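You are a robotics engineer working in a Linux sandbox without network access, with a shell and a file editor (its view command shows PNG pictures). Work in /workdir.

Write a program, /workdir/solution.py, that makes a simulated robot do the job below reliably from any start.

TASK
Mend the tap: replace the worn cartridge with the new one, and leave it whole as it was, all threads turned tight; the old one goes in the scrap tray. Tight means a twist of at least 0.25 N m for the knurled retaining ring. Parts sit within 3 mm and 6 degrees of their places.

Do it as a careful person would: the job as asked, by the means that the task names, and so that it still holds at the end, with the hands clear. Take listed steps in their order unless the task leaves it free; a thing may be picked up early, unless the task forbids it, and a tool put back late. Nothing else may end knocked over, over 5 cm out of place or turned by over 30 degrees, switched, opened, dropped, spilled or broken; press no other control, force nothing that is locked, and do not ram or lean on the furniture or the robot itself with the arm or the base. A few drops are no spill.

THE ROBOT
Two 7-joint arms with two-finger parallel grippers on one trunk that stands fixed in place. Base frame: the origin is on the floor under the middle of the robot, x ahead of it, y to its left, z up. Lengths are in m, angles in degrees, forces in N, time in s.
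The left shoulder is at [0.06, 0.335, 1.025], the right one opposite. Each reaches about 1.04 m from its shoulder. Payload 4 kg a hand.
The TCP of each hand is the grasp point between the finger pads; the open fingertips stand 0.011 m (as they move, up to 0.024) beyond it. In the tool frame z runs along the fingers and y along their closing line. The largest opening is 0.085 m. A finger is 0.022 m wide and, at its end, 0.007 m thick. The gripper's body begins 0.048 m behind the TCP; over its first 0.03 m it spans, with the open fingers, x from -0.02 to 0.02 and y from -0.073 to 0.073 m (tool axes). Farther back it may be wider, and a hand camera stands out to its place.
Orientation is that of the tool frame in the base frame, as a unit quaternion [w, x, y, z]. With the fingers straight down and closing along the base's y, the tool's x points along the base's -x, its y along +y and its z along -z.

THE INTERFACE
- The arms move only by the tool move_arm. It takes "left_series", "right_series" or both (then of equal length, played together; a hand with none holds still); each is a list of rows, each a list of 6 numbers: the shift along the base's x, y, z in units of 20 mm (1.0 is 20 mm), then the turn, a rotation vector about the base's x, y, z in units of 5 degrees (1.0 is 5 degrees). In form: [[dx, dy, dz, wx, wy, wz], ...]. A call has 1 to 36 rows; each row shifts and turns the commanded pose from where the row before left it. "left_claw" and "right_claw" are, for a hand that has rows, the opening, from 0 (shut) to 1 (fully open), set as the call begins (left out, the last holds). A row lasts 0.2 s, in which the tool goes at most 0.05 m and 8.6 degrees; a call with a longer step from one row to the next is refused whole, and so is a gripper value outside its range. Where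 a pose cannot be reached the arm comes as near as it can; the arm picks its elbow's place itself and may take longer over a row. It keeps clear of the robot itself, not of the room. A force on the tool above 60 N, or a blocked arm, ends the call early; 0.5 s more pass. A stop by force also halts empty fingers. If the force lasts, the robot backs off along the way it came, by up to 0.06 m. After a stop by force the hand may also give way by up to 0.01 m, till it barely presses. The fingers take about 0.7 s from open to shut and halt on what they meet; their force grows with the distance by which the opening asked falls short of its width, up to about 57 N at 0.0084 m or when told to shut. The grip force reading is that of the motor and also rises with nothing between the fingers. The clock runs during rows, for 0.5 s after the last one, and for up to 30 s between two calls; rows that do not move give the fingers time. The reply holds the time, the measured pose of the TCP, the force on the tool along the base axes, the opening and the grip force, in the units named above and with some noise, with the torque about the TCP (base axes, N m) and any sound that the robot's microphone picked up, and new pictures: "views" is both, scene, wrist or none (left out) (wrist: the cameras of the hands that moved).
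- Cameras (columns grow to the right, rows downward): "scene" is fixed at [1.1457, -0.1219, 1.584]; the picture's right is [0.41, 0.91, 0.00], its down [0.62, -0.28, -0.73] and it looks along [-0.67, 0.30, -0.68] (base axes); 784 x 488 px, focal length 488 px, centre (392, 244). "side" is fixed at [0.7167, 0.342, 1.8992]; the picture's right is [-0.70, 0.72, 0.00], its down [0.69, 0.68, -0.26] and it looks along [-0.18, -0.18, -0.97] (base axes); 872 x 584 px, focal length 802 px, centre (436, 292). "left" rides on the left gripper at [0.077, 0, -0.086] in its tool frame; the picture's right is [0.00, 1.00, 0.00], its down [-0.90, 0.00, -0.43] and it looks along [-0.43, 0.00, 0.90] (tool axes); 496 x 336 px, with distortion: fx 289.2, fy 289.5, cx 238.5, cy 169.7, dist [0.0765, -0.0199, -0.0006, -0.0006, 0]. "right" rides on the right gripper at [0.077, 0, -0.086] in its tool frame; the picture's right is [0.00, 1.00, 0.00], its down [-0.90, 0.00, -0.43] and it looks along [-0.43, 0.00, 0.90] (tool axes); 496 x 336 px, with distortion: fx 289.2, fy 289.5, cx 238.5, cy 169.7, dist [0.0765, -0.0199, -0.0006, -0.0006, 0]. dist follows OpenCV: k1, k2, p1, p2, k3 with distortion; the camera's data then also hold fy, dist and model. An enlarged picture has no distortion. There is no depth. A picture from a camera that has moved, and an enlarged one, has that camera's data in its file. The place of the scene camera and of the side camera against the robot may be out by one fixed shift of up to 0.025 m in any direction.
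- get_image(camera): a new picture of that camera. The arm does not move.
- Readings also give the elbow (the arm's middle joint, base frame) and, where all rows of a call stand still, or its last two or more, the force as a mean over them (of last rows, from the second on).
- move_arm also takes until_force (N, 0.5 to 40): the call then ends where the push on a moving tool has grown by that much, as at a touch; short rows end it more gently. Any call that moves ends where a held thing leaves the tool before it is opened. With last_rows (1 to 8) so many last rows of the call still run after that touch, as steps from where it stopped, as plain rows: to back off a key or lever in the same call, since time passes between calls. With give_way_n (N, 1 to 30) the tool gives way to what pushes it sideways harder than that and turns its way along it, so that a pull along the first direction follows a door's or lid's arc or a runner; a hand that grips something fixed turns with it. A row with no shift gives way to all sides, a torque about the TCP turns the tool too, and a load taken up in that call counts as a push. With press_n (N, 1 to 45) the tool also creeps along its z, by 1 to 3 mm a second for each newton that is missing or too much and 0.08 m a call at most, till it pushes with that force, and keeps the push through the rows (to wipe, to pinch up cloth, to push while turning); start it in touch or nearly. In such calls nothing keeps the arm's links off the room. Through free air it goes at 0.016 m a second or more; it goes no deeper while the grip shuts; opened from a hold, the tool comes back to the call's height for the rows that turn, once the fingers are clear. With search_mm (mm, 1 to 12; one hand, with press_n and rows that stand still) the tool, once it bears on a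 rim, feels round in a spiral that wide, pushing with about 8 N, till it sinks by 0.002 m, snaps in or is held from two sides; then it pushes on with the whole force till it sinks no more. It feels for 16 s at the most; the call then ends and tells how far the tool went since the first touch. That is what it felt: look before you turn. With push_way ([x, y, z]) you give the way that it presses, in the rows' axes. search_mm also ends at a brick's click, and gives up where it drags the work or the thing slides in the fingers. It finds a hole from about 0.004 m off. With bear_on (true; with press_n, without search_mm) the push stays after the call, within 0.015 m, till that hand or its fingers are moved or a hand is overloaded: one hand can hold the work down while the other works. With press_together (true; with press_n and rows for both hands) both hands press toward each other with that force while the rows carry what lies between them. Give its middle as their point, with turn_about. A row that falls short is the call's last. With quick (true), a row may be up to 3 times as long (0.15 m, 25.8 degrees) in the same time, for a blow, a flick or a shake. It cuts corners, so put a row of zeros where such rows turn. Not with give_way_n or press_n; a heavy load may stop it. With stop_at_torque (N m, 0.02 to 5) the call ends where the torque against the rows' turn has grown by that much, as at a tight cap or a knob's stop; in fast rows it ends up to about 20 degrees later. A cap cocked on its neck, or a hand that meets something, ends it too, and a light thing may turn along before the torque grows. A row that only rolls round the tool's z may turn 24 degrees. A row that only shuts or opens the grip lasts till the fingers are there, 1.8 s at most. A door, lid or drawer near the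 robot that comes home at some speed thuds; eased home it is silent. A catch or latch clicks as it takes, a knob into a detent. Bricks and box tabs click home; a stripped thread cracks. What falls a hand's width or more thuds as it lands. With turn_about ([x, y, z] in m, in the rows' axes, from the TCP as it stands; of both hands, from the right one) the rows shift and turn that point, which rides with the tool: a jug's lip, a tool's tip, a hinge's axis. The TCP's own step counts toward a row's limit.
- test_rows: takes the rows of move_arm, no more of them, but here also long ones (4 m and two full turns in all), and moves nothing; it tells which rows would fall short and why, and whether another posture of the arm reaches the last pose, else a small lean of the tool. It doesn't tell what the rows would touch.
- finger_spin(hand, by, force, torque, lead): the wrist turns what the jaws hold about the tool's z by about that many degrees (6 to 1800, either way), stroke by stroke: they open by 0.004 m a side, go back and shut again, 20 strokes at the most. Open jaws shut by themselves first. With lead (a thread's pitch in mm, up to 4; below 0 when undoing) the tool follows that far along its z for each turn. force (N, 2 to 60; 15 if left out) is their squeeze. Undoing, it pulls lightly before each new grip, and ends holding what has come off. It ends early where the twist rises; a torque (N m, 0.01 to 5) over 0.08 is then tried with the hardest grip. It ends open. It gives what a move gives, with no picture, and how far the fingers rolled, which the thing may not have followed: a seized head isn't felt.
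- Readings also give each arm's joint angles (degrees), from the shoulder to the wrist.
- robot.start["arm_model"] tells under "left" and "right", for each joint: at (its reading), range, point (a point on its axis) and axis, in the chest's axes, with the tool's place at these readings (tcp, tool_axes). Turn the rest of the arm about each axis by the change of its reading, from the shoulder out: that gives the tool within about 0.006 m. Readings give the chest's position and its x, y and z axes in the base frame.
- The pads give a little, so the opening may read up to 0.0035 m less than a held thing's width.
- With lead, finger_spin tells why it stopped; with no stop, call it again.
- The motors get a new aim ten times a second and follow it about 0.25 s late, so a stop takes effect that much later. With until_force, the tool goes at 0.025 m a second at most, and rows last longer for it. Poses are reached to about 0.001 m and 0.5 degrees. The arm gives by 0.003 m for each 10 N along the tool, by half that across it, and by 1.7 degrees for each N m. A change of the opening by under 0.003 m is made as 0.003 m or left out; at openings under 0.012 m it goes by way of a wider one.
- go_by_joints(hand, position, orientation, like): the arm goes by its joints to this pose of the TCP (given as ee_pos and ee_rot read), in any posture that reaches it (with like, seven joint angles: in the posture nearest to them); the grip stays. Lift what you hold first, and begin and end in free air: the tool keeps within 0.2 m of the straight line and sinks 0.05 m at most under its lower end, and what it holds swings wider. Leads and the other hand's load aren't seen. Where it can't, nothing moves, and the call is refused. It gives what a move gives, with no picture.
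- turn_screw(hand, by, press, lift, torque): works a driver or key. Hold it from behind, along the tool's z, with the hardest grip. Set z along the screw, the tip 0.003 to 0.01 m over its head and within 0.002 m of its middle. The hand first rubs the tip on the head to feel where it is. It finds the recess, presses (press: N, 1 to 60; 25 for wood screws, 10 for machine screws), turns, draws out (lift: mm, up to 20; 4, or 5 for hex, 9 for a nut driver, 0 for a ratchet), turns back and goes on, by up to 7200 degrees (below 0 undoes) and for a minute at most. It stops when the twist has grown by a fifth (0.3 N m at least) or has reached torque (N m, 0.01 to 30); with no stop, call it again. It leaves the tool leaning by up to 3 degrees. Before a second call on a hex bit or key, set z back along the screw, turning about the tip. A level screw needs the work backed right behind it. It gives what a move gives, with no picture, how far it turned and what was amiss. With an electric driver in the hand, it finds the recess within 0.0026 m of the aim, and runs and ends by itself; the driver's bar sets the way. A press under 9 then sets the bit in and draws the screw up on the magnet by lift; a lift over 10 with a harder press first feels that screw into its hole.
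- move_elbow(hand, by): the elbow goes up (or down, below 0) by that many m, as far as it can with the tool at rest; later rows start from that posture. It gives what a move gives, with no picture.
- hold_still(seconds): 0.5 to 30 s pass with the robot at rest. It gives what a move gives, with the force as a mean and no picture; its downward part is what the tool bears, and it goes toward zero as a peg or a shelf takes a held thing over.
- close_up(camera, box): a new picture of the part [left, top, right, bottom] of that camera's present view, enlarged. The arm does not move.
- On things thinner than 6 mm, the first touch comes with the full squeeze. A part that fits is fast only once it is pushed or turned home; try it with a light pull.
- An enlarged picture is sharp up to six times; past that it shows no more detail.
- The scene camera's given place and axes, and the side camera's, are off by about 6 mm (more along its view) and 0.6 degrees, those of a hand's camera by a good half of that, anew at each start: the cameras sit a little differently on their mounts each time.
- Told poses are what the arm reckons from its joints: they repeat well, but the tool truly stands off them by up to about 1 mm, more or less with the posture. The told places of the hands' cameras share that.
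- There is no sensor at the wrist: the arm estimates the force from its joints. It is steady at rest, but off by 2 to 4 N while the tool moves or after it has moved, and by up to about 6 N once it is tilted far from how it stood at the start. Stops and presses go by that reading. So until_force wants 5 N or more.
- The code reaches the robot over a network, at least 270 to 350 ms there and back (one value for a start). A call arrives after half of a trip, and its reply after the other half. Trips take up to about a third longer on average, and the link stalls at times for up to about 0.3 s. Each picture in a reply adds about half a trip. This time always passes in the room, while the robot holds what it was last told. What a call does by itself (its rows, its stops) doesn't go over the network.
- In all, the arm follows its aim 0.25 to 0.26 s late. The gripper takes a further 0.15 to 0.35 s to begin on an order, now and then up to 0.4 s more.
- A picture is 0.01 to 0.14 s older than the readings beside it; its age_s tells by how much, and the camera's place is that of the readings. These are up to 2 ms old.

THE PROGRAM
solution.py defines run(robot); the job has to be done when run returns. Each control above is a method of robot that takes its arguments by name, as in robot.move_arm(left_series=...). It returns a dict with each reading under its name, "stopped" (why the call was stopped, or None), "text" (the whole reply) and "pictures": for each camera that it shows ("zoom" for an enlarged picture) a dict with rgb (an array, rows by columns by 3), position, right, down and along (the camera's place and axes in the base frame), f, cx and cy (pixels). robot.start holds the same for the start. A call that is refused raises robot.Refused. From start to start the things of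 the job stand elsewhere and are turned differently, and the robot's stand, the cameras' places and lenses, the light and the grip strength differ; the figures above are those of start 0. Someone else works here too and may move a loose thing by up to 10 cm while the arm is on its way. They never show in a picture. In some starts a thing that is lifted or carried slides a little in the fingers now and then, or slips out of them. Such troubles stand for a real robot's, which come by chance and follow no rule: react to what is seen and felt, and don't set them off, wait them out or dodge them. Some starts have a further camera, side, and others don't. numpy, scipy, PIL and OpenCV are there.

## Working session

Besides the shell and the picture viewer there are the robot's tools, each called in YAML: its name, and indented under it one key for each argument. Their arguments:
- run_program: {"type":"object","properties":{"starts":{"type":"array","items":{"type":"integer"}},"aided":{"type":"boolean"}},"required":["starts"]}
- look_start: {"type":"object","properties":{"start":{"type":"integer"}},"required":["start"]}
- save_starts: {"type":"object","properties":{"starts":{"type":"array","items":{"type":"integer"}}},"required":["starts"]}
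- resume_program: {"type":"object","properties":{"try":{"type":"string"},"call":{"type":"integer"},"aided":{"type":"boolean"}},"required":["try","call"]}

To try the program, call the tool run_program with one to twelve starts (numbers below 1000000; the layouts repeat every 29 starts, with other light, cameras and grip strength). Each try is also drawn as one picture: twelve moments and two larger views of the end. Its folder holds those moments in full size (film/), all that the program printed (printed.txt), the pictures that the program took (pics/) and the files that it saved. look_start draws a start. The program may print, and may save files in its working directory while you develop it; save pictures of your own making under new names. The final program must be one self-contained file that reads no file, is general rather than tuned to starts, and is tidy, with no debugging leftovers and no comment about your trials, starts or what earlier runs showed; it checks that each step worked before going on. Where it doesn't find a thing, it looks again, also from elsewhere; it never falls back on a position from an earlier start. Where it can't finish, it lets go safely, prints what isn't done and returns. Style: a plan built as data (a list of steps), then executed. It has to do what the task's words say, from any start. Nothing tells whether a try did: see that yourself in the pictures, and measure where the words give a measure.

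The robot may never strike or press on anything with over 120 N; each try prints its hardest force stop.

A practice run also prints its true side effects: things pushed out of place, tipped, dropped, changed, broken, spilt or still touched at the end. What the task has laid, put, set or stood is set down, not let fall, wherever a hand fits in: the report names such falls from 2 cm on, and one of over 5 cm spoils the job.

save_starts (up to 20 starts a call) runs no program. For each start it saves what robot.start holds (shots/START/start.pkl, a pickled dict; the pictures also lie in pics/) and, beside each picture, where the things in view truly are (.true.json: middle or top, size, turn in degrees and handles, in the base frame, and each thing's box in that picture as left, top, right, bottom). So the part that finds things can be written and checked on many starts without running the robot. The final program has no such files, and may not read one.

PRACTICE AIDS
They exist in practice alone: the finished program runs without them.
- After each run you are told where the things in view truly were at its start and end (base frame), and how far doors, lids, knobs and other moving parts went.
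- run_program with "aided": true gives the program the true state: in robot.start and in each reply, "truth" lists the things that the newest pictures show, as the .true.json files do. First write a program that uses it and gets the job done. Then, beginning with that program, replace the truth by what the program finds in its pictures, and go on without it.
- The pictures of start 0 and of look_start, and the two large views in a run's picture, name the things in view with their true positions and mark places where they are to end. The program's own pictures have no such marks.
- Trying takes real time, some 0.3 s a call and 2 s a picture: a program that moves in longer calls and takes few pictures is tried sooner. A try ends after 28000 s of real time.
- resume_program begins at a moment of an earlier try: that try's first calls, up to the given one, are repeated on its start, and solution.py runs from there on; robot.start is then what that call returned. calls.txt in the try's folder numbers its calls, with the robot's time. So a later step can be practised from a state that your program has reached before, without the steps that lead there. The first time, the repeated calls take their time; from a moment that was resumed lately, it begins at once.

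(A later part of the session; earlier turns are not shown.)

```bash
cd /workdir; ls; ls dev runs; wc -l dev/*.py; cat dev/lib2.py
```

```text
dev
pics
runs
shots
solution.py
start0
dev:
a1.py
a2.py
e1.py
e2.py
e3.py
e4.py
e5.py
e6.py
kin.py
lib.py
lib2.py
m.py

runs:
002_start0
003_start8
004_start8
005_start8
006_start8
007_start8
008_start8
009_start8
010_start8
011_start8
012_start8
013_start8
014_start8
015_start0
015_start2
016_start0
016_start3
016_start7
016_start9
  121 dev/a1.py
  144 dev/a2.py
   14 dev/e1.py
   19 dev/e2.py
   18 dev/e3.py
   17 dev/e4.py
   13 dev/e5.py
   21 dev/e6.py
   49 dev/kin.py
   71 dev/lib.py
  125 dev/lib2.py
   15 dev/m.py
  627 total
import numpy as np, cv2, pickle, time
from scipy.spatial.transform import Rotation as Rot
DOWN=np.diag([-1.,1.,-1.])
def wrap(a): return (a+180)%360-180
def rot(v): return Rot.from_rotvec(v,degrees=True).as_matrix()
def rotvec(R): return Rot.from_matrix(R).as_rotvec(degrees=True)
def quat2R(q): return Rot.from_quat([q[1],q[2],q[3],q[0]]).as_matrix()
def attitude(yaw,lean=(0,0)): return rot([lean[0],lean[1],0])@rot([0,0,yaw])@DOWN
def split(R):
    z=R[:,2]; ax=np.cross([0,0,-1.],z); s=np.linalg.norm(ax)
    lean=ax/max(s,1e-9)*np.degrees(np.arctan2(s,-z[2])); F=rot(-lean)@R
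    return np.degrees(np.arctan2(-F[0,1],F[1,1])),lean[:2]
def project(pic,P):
    d=np.asarray(P,float)-pic['position']
    x,y,z=d@pic['right'],d@pic['down'],d@pic['along']
    x,y=x/z,y/z
    if pic.get('dist') is not None:
        k1,k2,p1,p2,k3=pic['dist']; r2=x*x+y*y; k=1+k1*r2+k2*r2*r2+k3*r2**3
        x,y=x*k+2*p1*x*y+p2*(r2+2*x*x), y*k+p1*(r2+2*y*y)+2*p2*x*y
    return np.stack([pic['f']*x+pic['cx'],pic.get('fy',pic['f'])*y+pic['cy']],-1)
class Kin:
    def __init__(s,start,hand):
        m=start['arm_model'][hand]
        C=np.array(start['chest axes'],float).T; c=np.array(start['chest position'],float)
        s.at=np.array(m['at'],float); s.lim=np.array(m['range'],float)
        s.pt=np.array(m['point'])@C.T+c
        ax=np.array(m['axis'])@C.T; s.ax=ax/np.linalg.norm(ax,axis=1)[:,None]
        s.tcp=C@np.array(m['tcp'])+c
        s.R0=Rot.from_matrix(C@np.array(m['tool_axes']).T).as_matrix()
        _,_,P,A=s.fk(np.zeros(7)); s.sh=P[1]; s.s1=np.sign(A[0][2]); s.s7=np.sign(A[6][2])
    def fk(s,q):
        Rs=Rot.from_rotvec(s.ax*np.radians(np.asarray(q)-s.at)[:,None]).as_matrix()
        R=np.eye(3); t=np.zeros(3); P=np.zeros((7,3)); A=np.zeros((7,3))
        for i in range(7):
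            P[i]=R@s.pt[i]+t; A[i]=R@s.ax[i]
            t=t+R@(s.pt[i]-Rs[i]@s.pt[i]); R=R@Rs[i]
        return R@s.tcp+t,R@s.R0,P,A
    def az(s,p): return np.degrees(np.arctan2(p[1]-s.sh[1],p[0]-s.sh[0]))
    def ik(s,p,R,margin=3,n=60):
        az=s.az(p); yaw=split(R)[0]
        q=np.array([s.s1*az,30,0,60,0,90,np.clip(wrap(180-s.s7*(yaw-az)),-165,165)])
        lo,hi=s.lim[:,0]+margin,s.lim[:,1]-margin
        for _ in range(n):
            pp,RR,P,A=s.fk(q)
            e=np.r_[p-pp,0.3*np.radians(rotvec(R@RR.T))]
            if np.linalg.norm(e)<3e-4: return q
            J=np.r_[np.cross(A,pp-P).T,0.3*A.T]; J[:,2]=0
            dq=np.degrees(J.T@np.linalg.solve(J@J.T+1e-4*np.eye(6),e))
            q=np.clip(q+dq*min(1,20/np.abs(dq).max()),lo,hi)
        return None
class Arm:
    def __init__(s,robot,hand):
        s.r=robot; s.h=hand; s.last=robot.start
        s.K=Kin(robot.start if 'arm_model' in robot.start else pickle.load(open('/workdir/shots/0/start.pkl','rb')),hand); s.sync()
    def sync(s): s.cp,s.cR=s.pos,s.R
    @property
    def pos(s): return np.array(s.last[s.h+'_ee_pos'])
    @property
    def R(s): return quat2R(s.last[s.h+'_ee_rot'])
    @property
    def q(s): return np.array(s.last[s.h+'_joint angles'])
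    @property
    def w(s): return s.last[s.h+'_width']
    def show(s,tag=''):
        r=s.last;h=s.h; yaw,lean=split(s.R)
        print(tag,'t',r['clock'],'p',r[h+'_ee_pos'],'yaw %.1f'%yaw,'l',np.round(lean,1),'F',r[h+'_ft_force'],'T',r[h+'_wrist_torque'],'w',r[h+'_width'],'g',r[h+'_grip_force'],'J',np.round(s.q).astype(int))
        extra=[l for l in r['text'].split('\n') if not l.startswith(('clock','left_','right_','chest','left joints allow','right joints allow'))]
        if extra: print('    >>',extra)
    def rows(s,rows,claw=None,tag='',**k):
        k[s.h+'_series']=[list(map(float,x)) for x in rows]
        if claw is not None: k[s.h+'_claw']=float(claw)
        s.last=s.r.move_arm(**k); s.show(tag)
        for x in rows: s.cp=s.cp+0.02*np.array(x[:3]); s.cR=rot(5*np.array(x[3:]))@s.cR
        if s.last['stopped'] or 'out of reach' in s.last['text'] or 'press_n' in k: s.sync()
        return s.last
    def go(s,p,yaw=None,lean=(0,0),claw=None,step=0.035,tag='go',**k):
        p=np.array(p,float); y0,l0=split(s.cR); lean=np.array(lean,float)
        if yaw is None: y1=y0
        else:
            nom=180-s.K.s7*s.q[6]; az0=s.K.az(s.cp); az1=s.K.az(p)
            y0=az0+nom+wrap(y0-az0-nom); y1=az1+(yaw-az1)%360
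        n=int(max(1,np.ceil(np.linalg.norm(p-s.cp)/step),np.ceil(np.hypot(y1-y0,np.linalg.norm(lean-l0))/8)))
        Rs=[attitude(y0+(y1-y0)*t,l0+(lean-l0)*t) for t in np.linspace(0,1,n+1)]
        rows=[np.r_[(p-s.cp)/n/0.02,rotvec(Rs[i+1]@Rs[i].T)/5] for i in range(n)]
        for i in range(0,n,36):
            s.rows(rows[i:i+36],claw,tag,**k)
            if 'out of reach' in s.last['text']: raise RuntimeError('reach')
            if s.last['stopped']: break
        return s.last
    def by(s,d=(0,0,0),yaw=0,n=None,claw=None,tag='by',**k):
        d=np.array(d,float)
        n=n or int(max(1,np.ceil(np.linalg.norm(d)/0.02),np.ceil(abs(yaw)/8)))
        return s.rows([np.r_[d/n/0.02,0,0,yaw/n/5]]*n,claw,tag,**k)
    def grip(s,claw,tag='grip'): return s.rows([[0]*6],claw,tag)
    def jgo(s,p,yaw,lean=(0,0)):
        R=attitude(yaw,lean); q=s.K.ik(np.array(p,float),R); x=Rot.from_matrix(R).as_quat()
        s.last=s.r.go_by_joints(hand=s.h,position=[float(v) for v in p],orientation=[float(x[3]),float(x[0]),float(x[1]),float(x[2])],like=[float(v) for v in q]); s.show('jgo'); s.cp,s.cR=np.array(p,float),R
    def spin(s,**k):
        s.last=s.r.finger_spin(hand=s.h,**k); s.show('spin'); s.sync(); return s.last
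    def pic(s,name=None,cam=None):
        cam=cam or s.h
        r=s.r.get_image(camera=cam); p=r['pictures'][cam]
        if name: save(name,p,r)
        return p
    def zoom(s,P,half,name=None,cam=None,pic=None):
        cam=cam or s.h
        pic=pic or s.pic(cam=cam)
        u=project(pic,P); dist=(np.array(P)-pic['position'])@pic['along']; h=half*pic['f']/dist
        H,W=pic['rgb'].shape[:2]
        box=[int(max(0,u[0]-h)),int(max(0,u[1]-h)),int(min(W,u[0]+h)),int(min(H,u[1]+h))]
        if box[2]-box[0]<10 or box[3]-box[1]<10: return None
        r=s.r.close_up(camera=cam,box=box); p=r['pictures']['zoom']
        if name: save(name,p,r)
        return p
def save(name,p,r=None):
    cv2.imwrite('my_'+name+'.png',p['rgb'][:,:,::-1])
    q=dict(p)
    if r: q['reply']={k:v for k,v in r.items() if k!='pictures'}
    pickle.dump(q,open('my_'+name+'.pkl','wb'))
def truth(r): return {t['name']:t for t in r.get('truth',[])}
def tr(a,tag='',keys=('cartridge','knurled','mixer handle')):
    r=a.r.move_arm(**{a.h+'_series':[[0]*6]},views='both')
    for n,t in truth(r).items():
        if any(k in n for k in keys): print('   TRUE',tag,n,t.get('centre'),t.get('yaw'),t.get('tilt'),t.get('foot_top_z'))
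    return truth(r)
```

```bash
cd /workdir; cat dev/a2.py; cat dev/m.py
```

```text
class Slip(Exception): pass
LOG=[]
def unit(d): return np.array([np.cos(np.radians(d)),np.sin(np.radians(d))])
def run(robot):
    try: job(robot)
    finally: pickle.dump(LOG,open('log.pkl','wb'))
def job(robot):
    TR={}
    def note(r,tag):
        T=truth(r)
        for n,t in T.items():
            if n in('new cartridge','worn cartridge','knurled retaining ring','mixer handle','mixer tap','scrap tray','mixer tap scrap'): TR[n]=t
        for c,p in r['pictures'].items():
            q=dict(p); q['rgb']=cv2.imencode('.png',p['rgb'])[1]
            LOG.append(dict(tag=tag,cam=c,pic=q,truth=T,reply={k:v for k,v in r.items() if k not in('pictures','truth')}))
        return T
    note(robot.start,'start')
    arms={h:Arm(robot,h) for h in('left','right')}
    tap=np.array(TR['knurled retaining ring']['centre'][:2]); U=TR['knurled retaining ring']['yaw']+180
    h=min(arms,key=lambda h:np.linalg.norm(arms[h].K.sh[:2]-tap)); a=arms[h]
    def show(tag=''):
        ex=[l[:90] for l in a.last['text'].split('\n') if not l.startswith(('clock','left_','right_','chest','left joints allow','right joints allow')) and 'changed by as much' not in l]
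        if ex or tag not in('go','fix','by','grip','jgo'): print(tag,a.last['clock'],a.pos,'F',a.last[h+'_ft_force'],'w',a.w,'g',a.last[h+'_grip_force'],ex)
    for b in arms.values():
        b.show=show if b is a else (lambda t='':None)
        s=np.sign(b.K.sh[1]); b.jgo([0.30,s*0.50,1.24],-s*55,20*unit(-s*55-90))
    for c in('scene','left','right'): note(robot.get_image(camera=c),'survey')
    o=arms['left' if h=='right' else 'right']; o.last=robot.hold_still(seconds=0.5); a.last=o.last
    def look(tag): return note(robot.get_image(camera=h),tag)
    def rel(tag,n,T):
        t=T.get(n)
        if t is None: print('  NOT SEEN',tag,n); return
        print('  inhand',tag,np.round((np.array(t['centre'])-a.pos)@a.R*1000,1),'yaw',round(wrap(t['yaw']-split(a.R)[0]),1),'tilt',t['tilt'],'w',a.w)
    def lean_for(p,yaw):
        for L in range(0,45,3):
            l=L*unit(a.K.az(p)-90); q=a.K.ik(np.array(p),attitude(yaw,l),margin=5)
            if q is not None and q[3]>14: return L
        raise RuntimeError('far')
    def go(p,yaw,L=None,**k):
        p=np.array(p,float); L=lean_for(p,yaw) if L is None else L; l=L*unit(a.K.az(p)-90)
        a.go(p,yaw,l,**k)
        if a.last['stopped']: raise (Slip if 'left the tool' in a.last['stopped'] else RuntimeError)(a.last['stopped'])
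        if np.linalg.norm(a.pos-p)>0.0015: a.sync(); a.go(p,yaw,l,tag='fix')
    def mid(p): return a.K.az(p)+180
    Z=1.06
    def over(p,yaw,**k):
        if a.pos[2]<Z-0.005: go([*a.pos[:2],a.pos[2]+0.03],split(a.R)[0],np.linalg.norm(split(a.R)[1])); go([*a.pos[:2],Z],split(a.R)[0])
        go([p[0],p[1],Z],yaw,**k)
    def touch(d): a.by([0,0,-d],until_force=7,n=int(d/0.002)+1,tag='touch')
    m=mid(tap)
    a.jgo([*tap,1.12],m-110,lean_for([*tap,1.12],m-110)*unit(a.K.az(tap)-90)); look('calib')
    for r_,z in((-90,1.07),(0,1.10),(90,1.07)):
        go([*tap,z],m+r_); T=look('calib')
    print('tap',tap,T['knurled retaining ring']['centre']); tap=np.array(T['knurled retaining ring']['centre'][:2])
    def spots():
        u,v=unit(U),unit(U+90); best=[]
        obst=[(np.array(TR['new cartridge']['centre'][:2]),0.05),(np.array(TR['mixer tap scrap']['top'][:2]),0.07),(tap-0.05*u+0.015*v,0.06),(tap+0.05*u+0.015*v,0.06),(tap+0.12*u,0.05),(tap+0.18*u,0.05)]
        for k in range(2):
            c=[]
            for uu in np.arange(-0.32,0.36,0.01):
                for vv in np.arange(-0.09,0.091,0.01):
                    p=tap+uu*u+vv*v
                    if not 0.38<np.linalg.norm(p-a.K.sh[:2])<0.69: continue
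                    c.append((min(0.06,min(np.linalg.norm(p-q)-r for q,r in obst))-0.05*np.linalg.norm(p-tap),tuple(p)))
            s,p=max(c); best.append(np.array(p)); obst.append((np.array(p),0.055)); print('spot',np.round(p,3),round(s,3))
        return best
    hp,rp=spots()
    HN,RN,ON,NN='mixer handle','knurled retaining ring','worn cartridge','new cartridge'
    W={HN:0.04,RN:0.05,ON:0.024,NN:0.024}
    def where(n):
        t=TR[n]; p=np.array(t['centre'][:2]); return p+0.021*unit(t['yaw']) if n==HN else p
    def held(tag,n):
        if a.w<W[n]-0.005: raise Slip('width')
        rel(tag,n,look('hold_'+n[:4]))
    def grasp(p,z,L):
        R=attitude(mid(p),L*unit(a.K.az(p)-90)); return np.array([*p,z])-0.016*R[:,2]
    def fetch(n,L=None):
        p=where(n); claw=(W[n]+0.022)/0.085
        for k in range(4):
            y=mid(p) if n!=HN else min((TR[n]['yaw']+11.25,TR[n]['yaw']+191.25),key=lambda y:abs(wrap(y-mid(p))))
            over(p,y,claw=claw); look('far_'+n[:4]); q=where(n); top=TR[n]['foot_top_z'][1]
            if TR[n]['tilt']>12: raise RuntimeError('toppled %s'%TR[n])
            if np.linalg.norm(q-p)<0.003 and top<0.95: go([*p,top+0.07],y); look('pre_'+n[:4]); q=where(n)
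            if np.linalg.norm(q-p)<0.003: break
            print('MOVED',n,p,q); p=q
        if n in(ON,NN):
            L=max(L or 0,lean_for([*p,top+0.01],y)); g=grasp(q,top-0.022,L); go(g+[0,0,0.04],y,L); go(g,y,L)
        else: L=0; go([*q,top+(0.003 if n==RN else -0.008)],y)
        a.grip(0); held('grip '+n,n); return L,wrap(y-TR[n]['yaw']-180)
    def retry(f):
        for k in range(4):
            try: return f()
            except Slip as e:
                print('SLIP',e,a.last['clock'],a.pos,a.w); a.grip(0.9); a.sync(); robot.hold_still(seconds=1.5)
                T=look('slipped'); T.update(note(robot.get_image(camera='scene'),'slipped'))
                print('   now',[(n,T[n]['centre'],T[n]['tilt']) for n in W if n in T]); go([*a.pos[:2],max(Z,a.pos[2])],split(a.R)[0])
    def put(n,p,y):
        over(p,y); go([*p,0.895],y); held('down '+n,n); touch(0.035); a.grip((W[n]+0.022)/0.085); a.sync(); go([*p,0.96],y); look('set_'+n[:4])
    def handle_off():
        L,off=fetch(HN); hy=split(a.R)[0]
        for i in range(12):
            a.by([0,0,0.002],tag='pull' if i>1 else 'by')
            if 'pop' in a.last['text'] or (i>1 and a.last[h+'_ft_force'][2]>-5): break
        a.sync(); over(a.pos,hy); held('up handle',HN); put(HN,hp,hy if abs(wrap(hy-mid(hp)))<140 else hy+180)
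    retry(handle_off)
    over(tap,m-60,claw=0.8); look('far_knur'); print('tap now',TR[RN]['centre']); go([*tap,0.975],m-60)
    for i in range(6):
        a.spin(by=-1200,force=40,lead=-1.5)
        if a.last['stopped'] and 'off' in a.last['stopped']: break
    first=[1]
    def ring_off():
        if not first: fetch(RN)
        first.clear(); a.grip(0); a.by([0,0,0.05],n=5); a.sync(); go([*a.pos[:2],1.045],m); held('up ring',RN); put(RN,rp,mid(rp))
    retry(ring_off)
    def old_out():
        tray=np.array(TR['mixer tap scrap']['top'][:2]); L,_=fetch(ON,lean_for([*tray,0.94],mid(tray))); print('lean',L)
        go(a.pos+[0,0,0.065],split(a.R)[0],L); held('up old',ON)
        over(tray,mid(tray)); look('pre_tray'); print('tray',tray,TR['mixer tap scrap']['top']); tray=np.array(TR['mixer tap scrap']['top'][:2])
        go(grasp(tray,0.925,L),mid(tray),L); held('down old',ON); touch(0.04); a.grip(0.55); a.sync(); go(a.pos+[0,0,0.06],mid(tray)); look('set_worn')
    retry(old_out)
    def new_in():
        L,_=fetch(NN); over(a.pos,split(a.R)[0]); held('up new',NN); over(tap,m); go(grasp(tap,0.977,L)+[0,0,0.05],m,L); held('down new',NN)
        touch(0.06); a.grip(0.55); a.sync(); go([*tap,1.05],m); T=look('set_new'); print('  new',T[NN]['centre'],T[NN]['tilt'])
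    retry(new_in)
    def ring_on():
        fetch(RN); over(tap,m+70); go([*tap,1.035],m+70); held('down ring',RN); touch(0.065); held('on ring',RN)
    retry(ring_on)
    a.by(yaw=-140,n=12,press_n=8,tag='start'); a.grip(0.8); a.sync(); go([*tap,0.977],m+70)
    for i in range(3):
        a.spin(by=1200,force=30,lead=1.5,torque=0.3)
        if a.last['stopped']: break
    go([*tap,0.974],m+50,claw=0.8); a.grip(0.8); a.sync(); a.grip(0); out=[]
    for i in range(30):
        a.by(yaw=-4,n=2); lag=wrap(split(a.R)[0]-split(a.cR)[0]); out.append((round(float(lag),1),round(a.w*1e4)))
        if lag>0.9: break
    y0=split(a.R)[0]; a.grip(0.8); print('tighten',out,'spring',round(wrap(y0-split(a.R)[0]),2)); a.sync(); go([*tap,1.05],m); T=look('set_tight'); print('  ring',T[RN]['centre'],'tap',T.get('mixer tap',{}).get('yaw'))
    def handle_on():
        L,off=fetch(HN); over(tap,U+off); go([*tap,1.035],U+off); held('down handle',HN); touch(0.045); a.grip(0.75); a.sync(); go([*tap,1.06],U+off); look('set_handle_tap')
    retry(handle_on)
    go([*tap,1.045],m,claw=0); a.grip(0); touch(0.02)
    for f in(8,20,30,40,45):
        a.by(n=4,press_n=f,tag='press%d'%f)
        if 'snap' in a.last['text']: break
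    a.by([0,0,0.05]); a.sync(); go([*tap,1.10],m,claw=1); T=look('end'); print('END',[(n,T[n]['centre'],T[n]['yaw']) for n in(HN,RN) if n in T],'U',U)
#!/usr/bin/env python3
# montage: m.py out cols W H files...
import sys,cv2,numpy as np,os
out,cols,W,H=sys.argv[1],int(sys.argv[2]),int(sys.argv[3]),int(sys.argv[4]); fs=sys.argv[5:]
o=np.zeros((H*((len(fs)+cols-1)//cols),W*cols,3),np.uint8)
for k,f in enumerate(fs):
    im=cv2.imread(f)
    if im is None: continue
    s=min(W/im.shape[1],H/im.shape[0]); im=cv2.resize(im,None,fx=s,fy=s,interpolation=cv2.INTER_AREA if s<1 else cv2.INTER_CUBIC)[:H,:W].copy()
    p=f.split('/'); tag=os.path.basename(f)[:-4]
    for q in p:
        if '_start' in q: tag=q.split('_start')[1]+':'+tag
    cv2.putText(im,tag,(4,14),0,0.45,(0,0,0),3);cv2.putText(im,tag,(4,14),0,0.45,(0,255,255),1)
    o[k//cols*H:k//cols*H+im.shape[0],k%cols*W:k%cols*W+im.shape[1]]=im
cv2.imwrite(out,o)
```

View /workdir/start0/pics/000_scene.png

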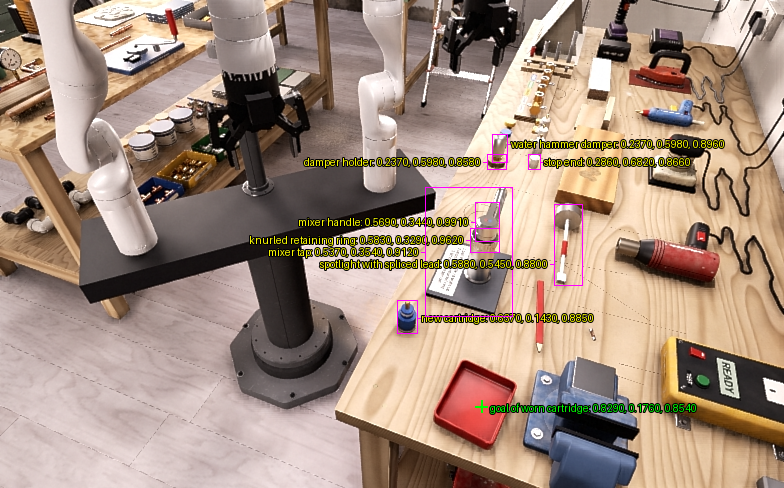

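```bash
cd /workdir; mkdir -p /tmp/v; cat > dev/ld.py <<'E'
import pickle,cv2,numpy as np
def load(run):
    L=pickle.load(open('/workdir/runs/%s/log.pkl'%run,'rb'))
    for e in L: e['pic']['rgb']=cv2.imdecode(e['pic']['rgb'],1)
    return L
def mont(ims,cols,out,labels=None,W=None,H=None):
    H=H or max(i.shape[0] for i in ims); W=W or max(i.shape[1] for i in ims)
    o=np.zeros((H*((len(ims)+cols-1)//cols),W*cols,3),np.uint8)
    for k,im in enumerate(ims):
        if im.ndim==2: im=np.dstack([im]*3)
        im=np.clip(im,0,255).astype(np.uint8)
        s=min(W/im.shape[1],H/im.shape[0])
        if s!=1: im=cv2.resize(im,None,fx=s,fy=s,interpolation=cv2.INTER_AREA if s<1 else cv2.INTER_CUBIC)[:H,:W]
        im=im.copy()
        if labels: cv2.putText(im,str(labels[k]),(4,14),0,0.45,(0,0,0),3);cv2.putText(im,str(labels[k]),(4,14),0,0.45,(255,255,0),1)
        o[k//cols*H:k//cols*H+im.shape[0],k%cols*W:k%cols*W+im.shape[1]]=im
    cv2.imwrite(out,o[:,:,::-1])
E
python - <<'E'
import sys; sys.path.insert(0,'dev')
from ld import *
L=load('016_start7')
print([(i,e['tag'],e['cam']) for i,e in enumerate(L)])
print(L[8]['truth'])
print({k:v for k,v in L[8]['pic'].items() if k!='rgb'})
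E=[e for e in L if e['tag'] not in('start',)]
mont([e['pic']['rgb'] for e in E[:16]],4,'/tmp/v/a.png',[e['tag'] for e in E],496,336)
mont([e['pic']['rgb'] for e in E[16:]],4,'/tmp/v/b.png',[e['tag'] for e in E[16:]],496,336)
E
```

```text
[(0, 'start', 'scene'), (1, 'start', 'right'), (2, 'start', 'left'), (3, 'start', 'side'), (4, 'survey', 'scene'), (5, 'survey', 'left'), (6, 'survey', 'right'), (7, 'calib', 'left'), (8, 'calib', 'left'), (9, 'calib', 'left'), (10, 'calib', 'left'), (11, 'far_mixe', 'left'), (12, 'hold_mixe', 'left'), (13, 'hold_mixe', 'left'), (14, 'hold_mixe', 'left'), (15, 'set_mixe', 'left'), (16, 'far_knur', 'left'), (17, 'hold_knur', 'left'), (18, 'hold_knur', 'left'), (19, 'set_knur', 'left'), (20, 'far_worn', 'left'), (21, 'hold_worn', 'left'), (22, 'hold_worn', 'left'), (23, 'pre_tray', 'left'), (24, 'hold_worn', 'left'), (25, 'set_worn', 'left'), (26, 'far_new ', 'left'), (27, 'pre_new ', 'left'), (28, 'hold_new ', 'left'), (29, 'hold_new ', 'left'), (30, 'hold_new ', 'left'), (31, 'set_new', 'left'), (32, 'far_knur', 'left'), (33, 'pre_knur', 'left'), (34, 'hold_knur', 'left'), (35, 'hold_knur', 'left'), (36, 'hold_knur', 'left'), (37, 'set_tight', 'left'), (38, 'far_mixe', 'left'), (39, 'pre_mixe', 'left'), (40, 'hold_mixe', 'left'), (41, 'hold_mixe', 'left'), (42, 'set_handle_tap', 'left'), (43, 'end', 'left')]
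{'new cartridge': {'name': 'new cartridge', 'centre': [0.466, 0.052, 0.885], 'size': [0.035, 0.035, 0.071], 'yaw': -52.0, 'tilt': 0, 'foot_top_z': [0.85, 0.921]}, 'knurled retaining ring': {'name': 'knurled retaining ring', 'centre': [0.612, 0.124, 0.962], 'size': [0.051, 0.051, 0.02], 'yaw': -135.0, 'tilt': 0, 'foot_top_z': [0.952, 0.972]}, 'mixer handle': {'name': 'mixer handle', 'centre': [0.626, 0.139, 0.991], 'size': [0.082, 0.04, 0.034], 'yaw': -135.0, 'tilt': 0, 'foot_top_z': [0.974, 1.008]}, 'mixer tap scrap': {'name': 'mixer tap scrap', 'top': [0.402, -0.032, 0.854], 'size': [0.114, 0.094], 'yaw': -141.0}, 'mixer tap': {'name': 'mixer tap', 'centre': [0.637, 0.171, 0.912], 'size': [0.272, 0.14, 0.124], 'yaw': -135.0, 'tilt': 0, 'foot_top_z': [0.85, 0.974]}, 'flat pencil': {'name': 'flat pencil', 'centre': [0.673, -0.007, 0.853], 'size': [0.178, 0.013, 0.007], 'yaw': -127.0, 'tilt': 0, 'foot_top_z': [0.85, 0.857]}, '13 amp plug fuse': {'name': '13 amp plug fuse', 'centre': [0.735, -0.085, 0.853], 'size': [0.025, 0.006, 0.006], 'yaw': -115.0, 'tilt': 0, 'foot_top_z': [0.85, 0.856]}, 'spotlight with spliced lead': {'name': 'spotlight with spliced lead', 'centre': [0.827, 0.119, 0.88], 'size': [0.201, 0.06, 0.06], 'yaw': -131.0, 'tilt': 0, 'foot_top_z': [0.85, 0.91]}, 'scrap tray': {'name': 'scrap tray', 'centre': [0.402, -0.032, 0.864], 'size': [0.12, 0.1, 0.028], 'yaw': -141.0, 'tilt': 0, 'foot_top_z': [0.85, 0.878]}, 'vice handle': {'name': 'vice handle', 'centre': [0.471, -0.335, 0.925], 'handles': [[0.449, -0.357, 0.974]], 'moves': 'turns', 'axis': [-0.71, -0.71, 0.0], 'pivot': [0.474, -0.332, 0.91], 'now': 1800.0, 'shut_open': [0.0, 3600.0]}, 'vice jaw': {'name': 'vice jaw', 'centre': [0.529, -0.277, 0.931], 'moves': 'slides', 'axis': [-0.71, -0.71, 0.0], 'now':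 0.03, 'shut_open': [0.0, 0.06]}, 'appliance tester switch': {'name': 'appliance tester switch', 'centre': [0.832, -0.209, 0.902], 'handles': [[0.832, -0.21, 0.906]], 'moves': 'turns', 'axis': [-0.71, -0.71, 0.0], 'pivot': [0.832, -0.209, 0.901], 'now': -0.0, 'shut_open': [0.0, 24.0]}, 'appliance test button': {'name': 'appliance test button', 'centre': [0.795, -0.251, 0.905], 'handles': [[0.795, -0.251, 0.909]], 'moves': 'slides', 'axis': [0.0, 0.0, -1.0], 'now': -0.0, 'shut_open': [0.0, 0.004]}}
{'position': array([0.5846, 0.0523, 1.1553]), 'right': array([-0.9329,  0.3602,  0.0025]), 'down': array([0.3267, 0.8433, 0.4268]), 'along': array([ 0.1516,  0.3989, -0.9044]), 'f': 289.2, 'cx': 238.5, 'cy': 169.7, 'fy': 289.5, 'dist': array([ 0.0765, -0.0199, -0.0006, -0.0006,  0.    ]), 'model': 'radial', 'age_s': 0.033}
```

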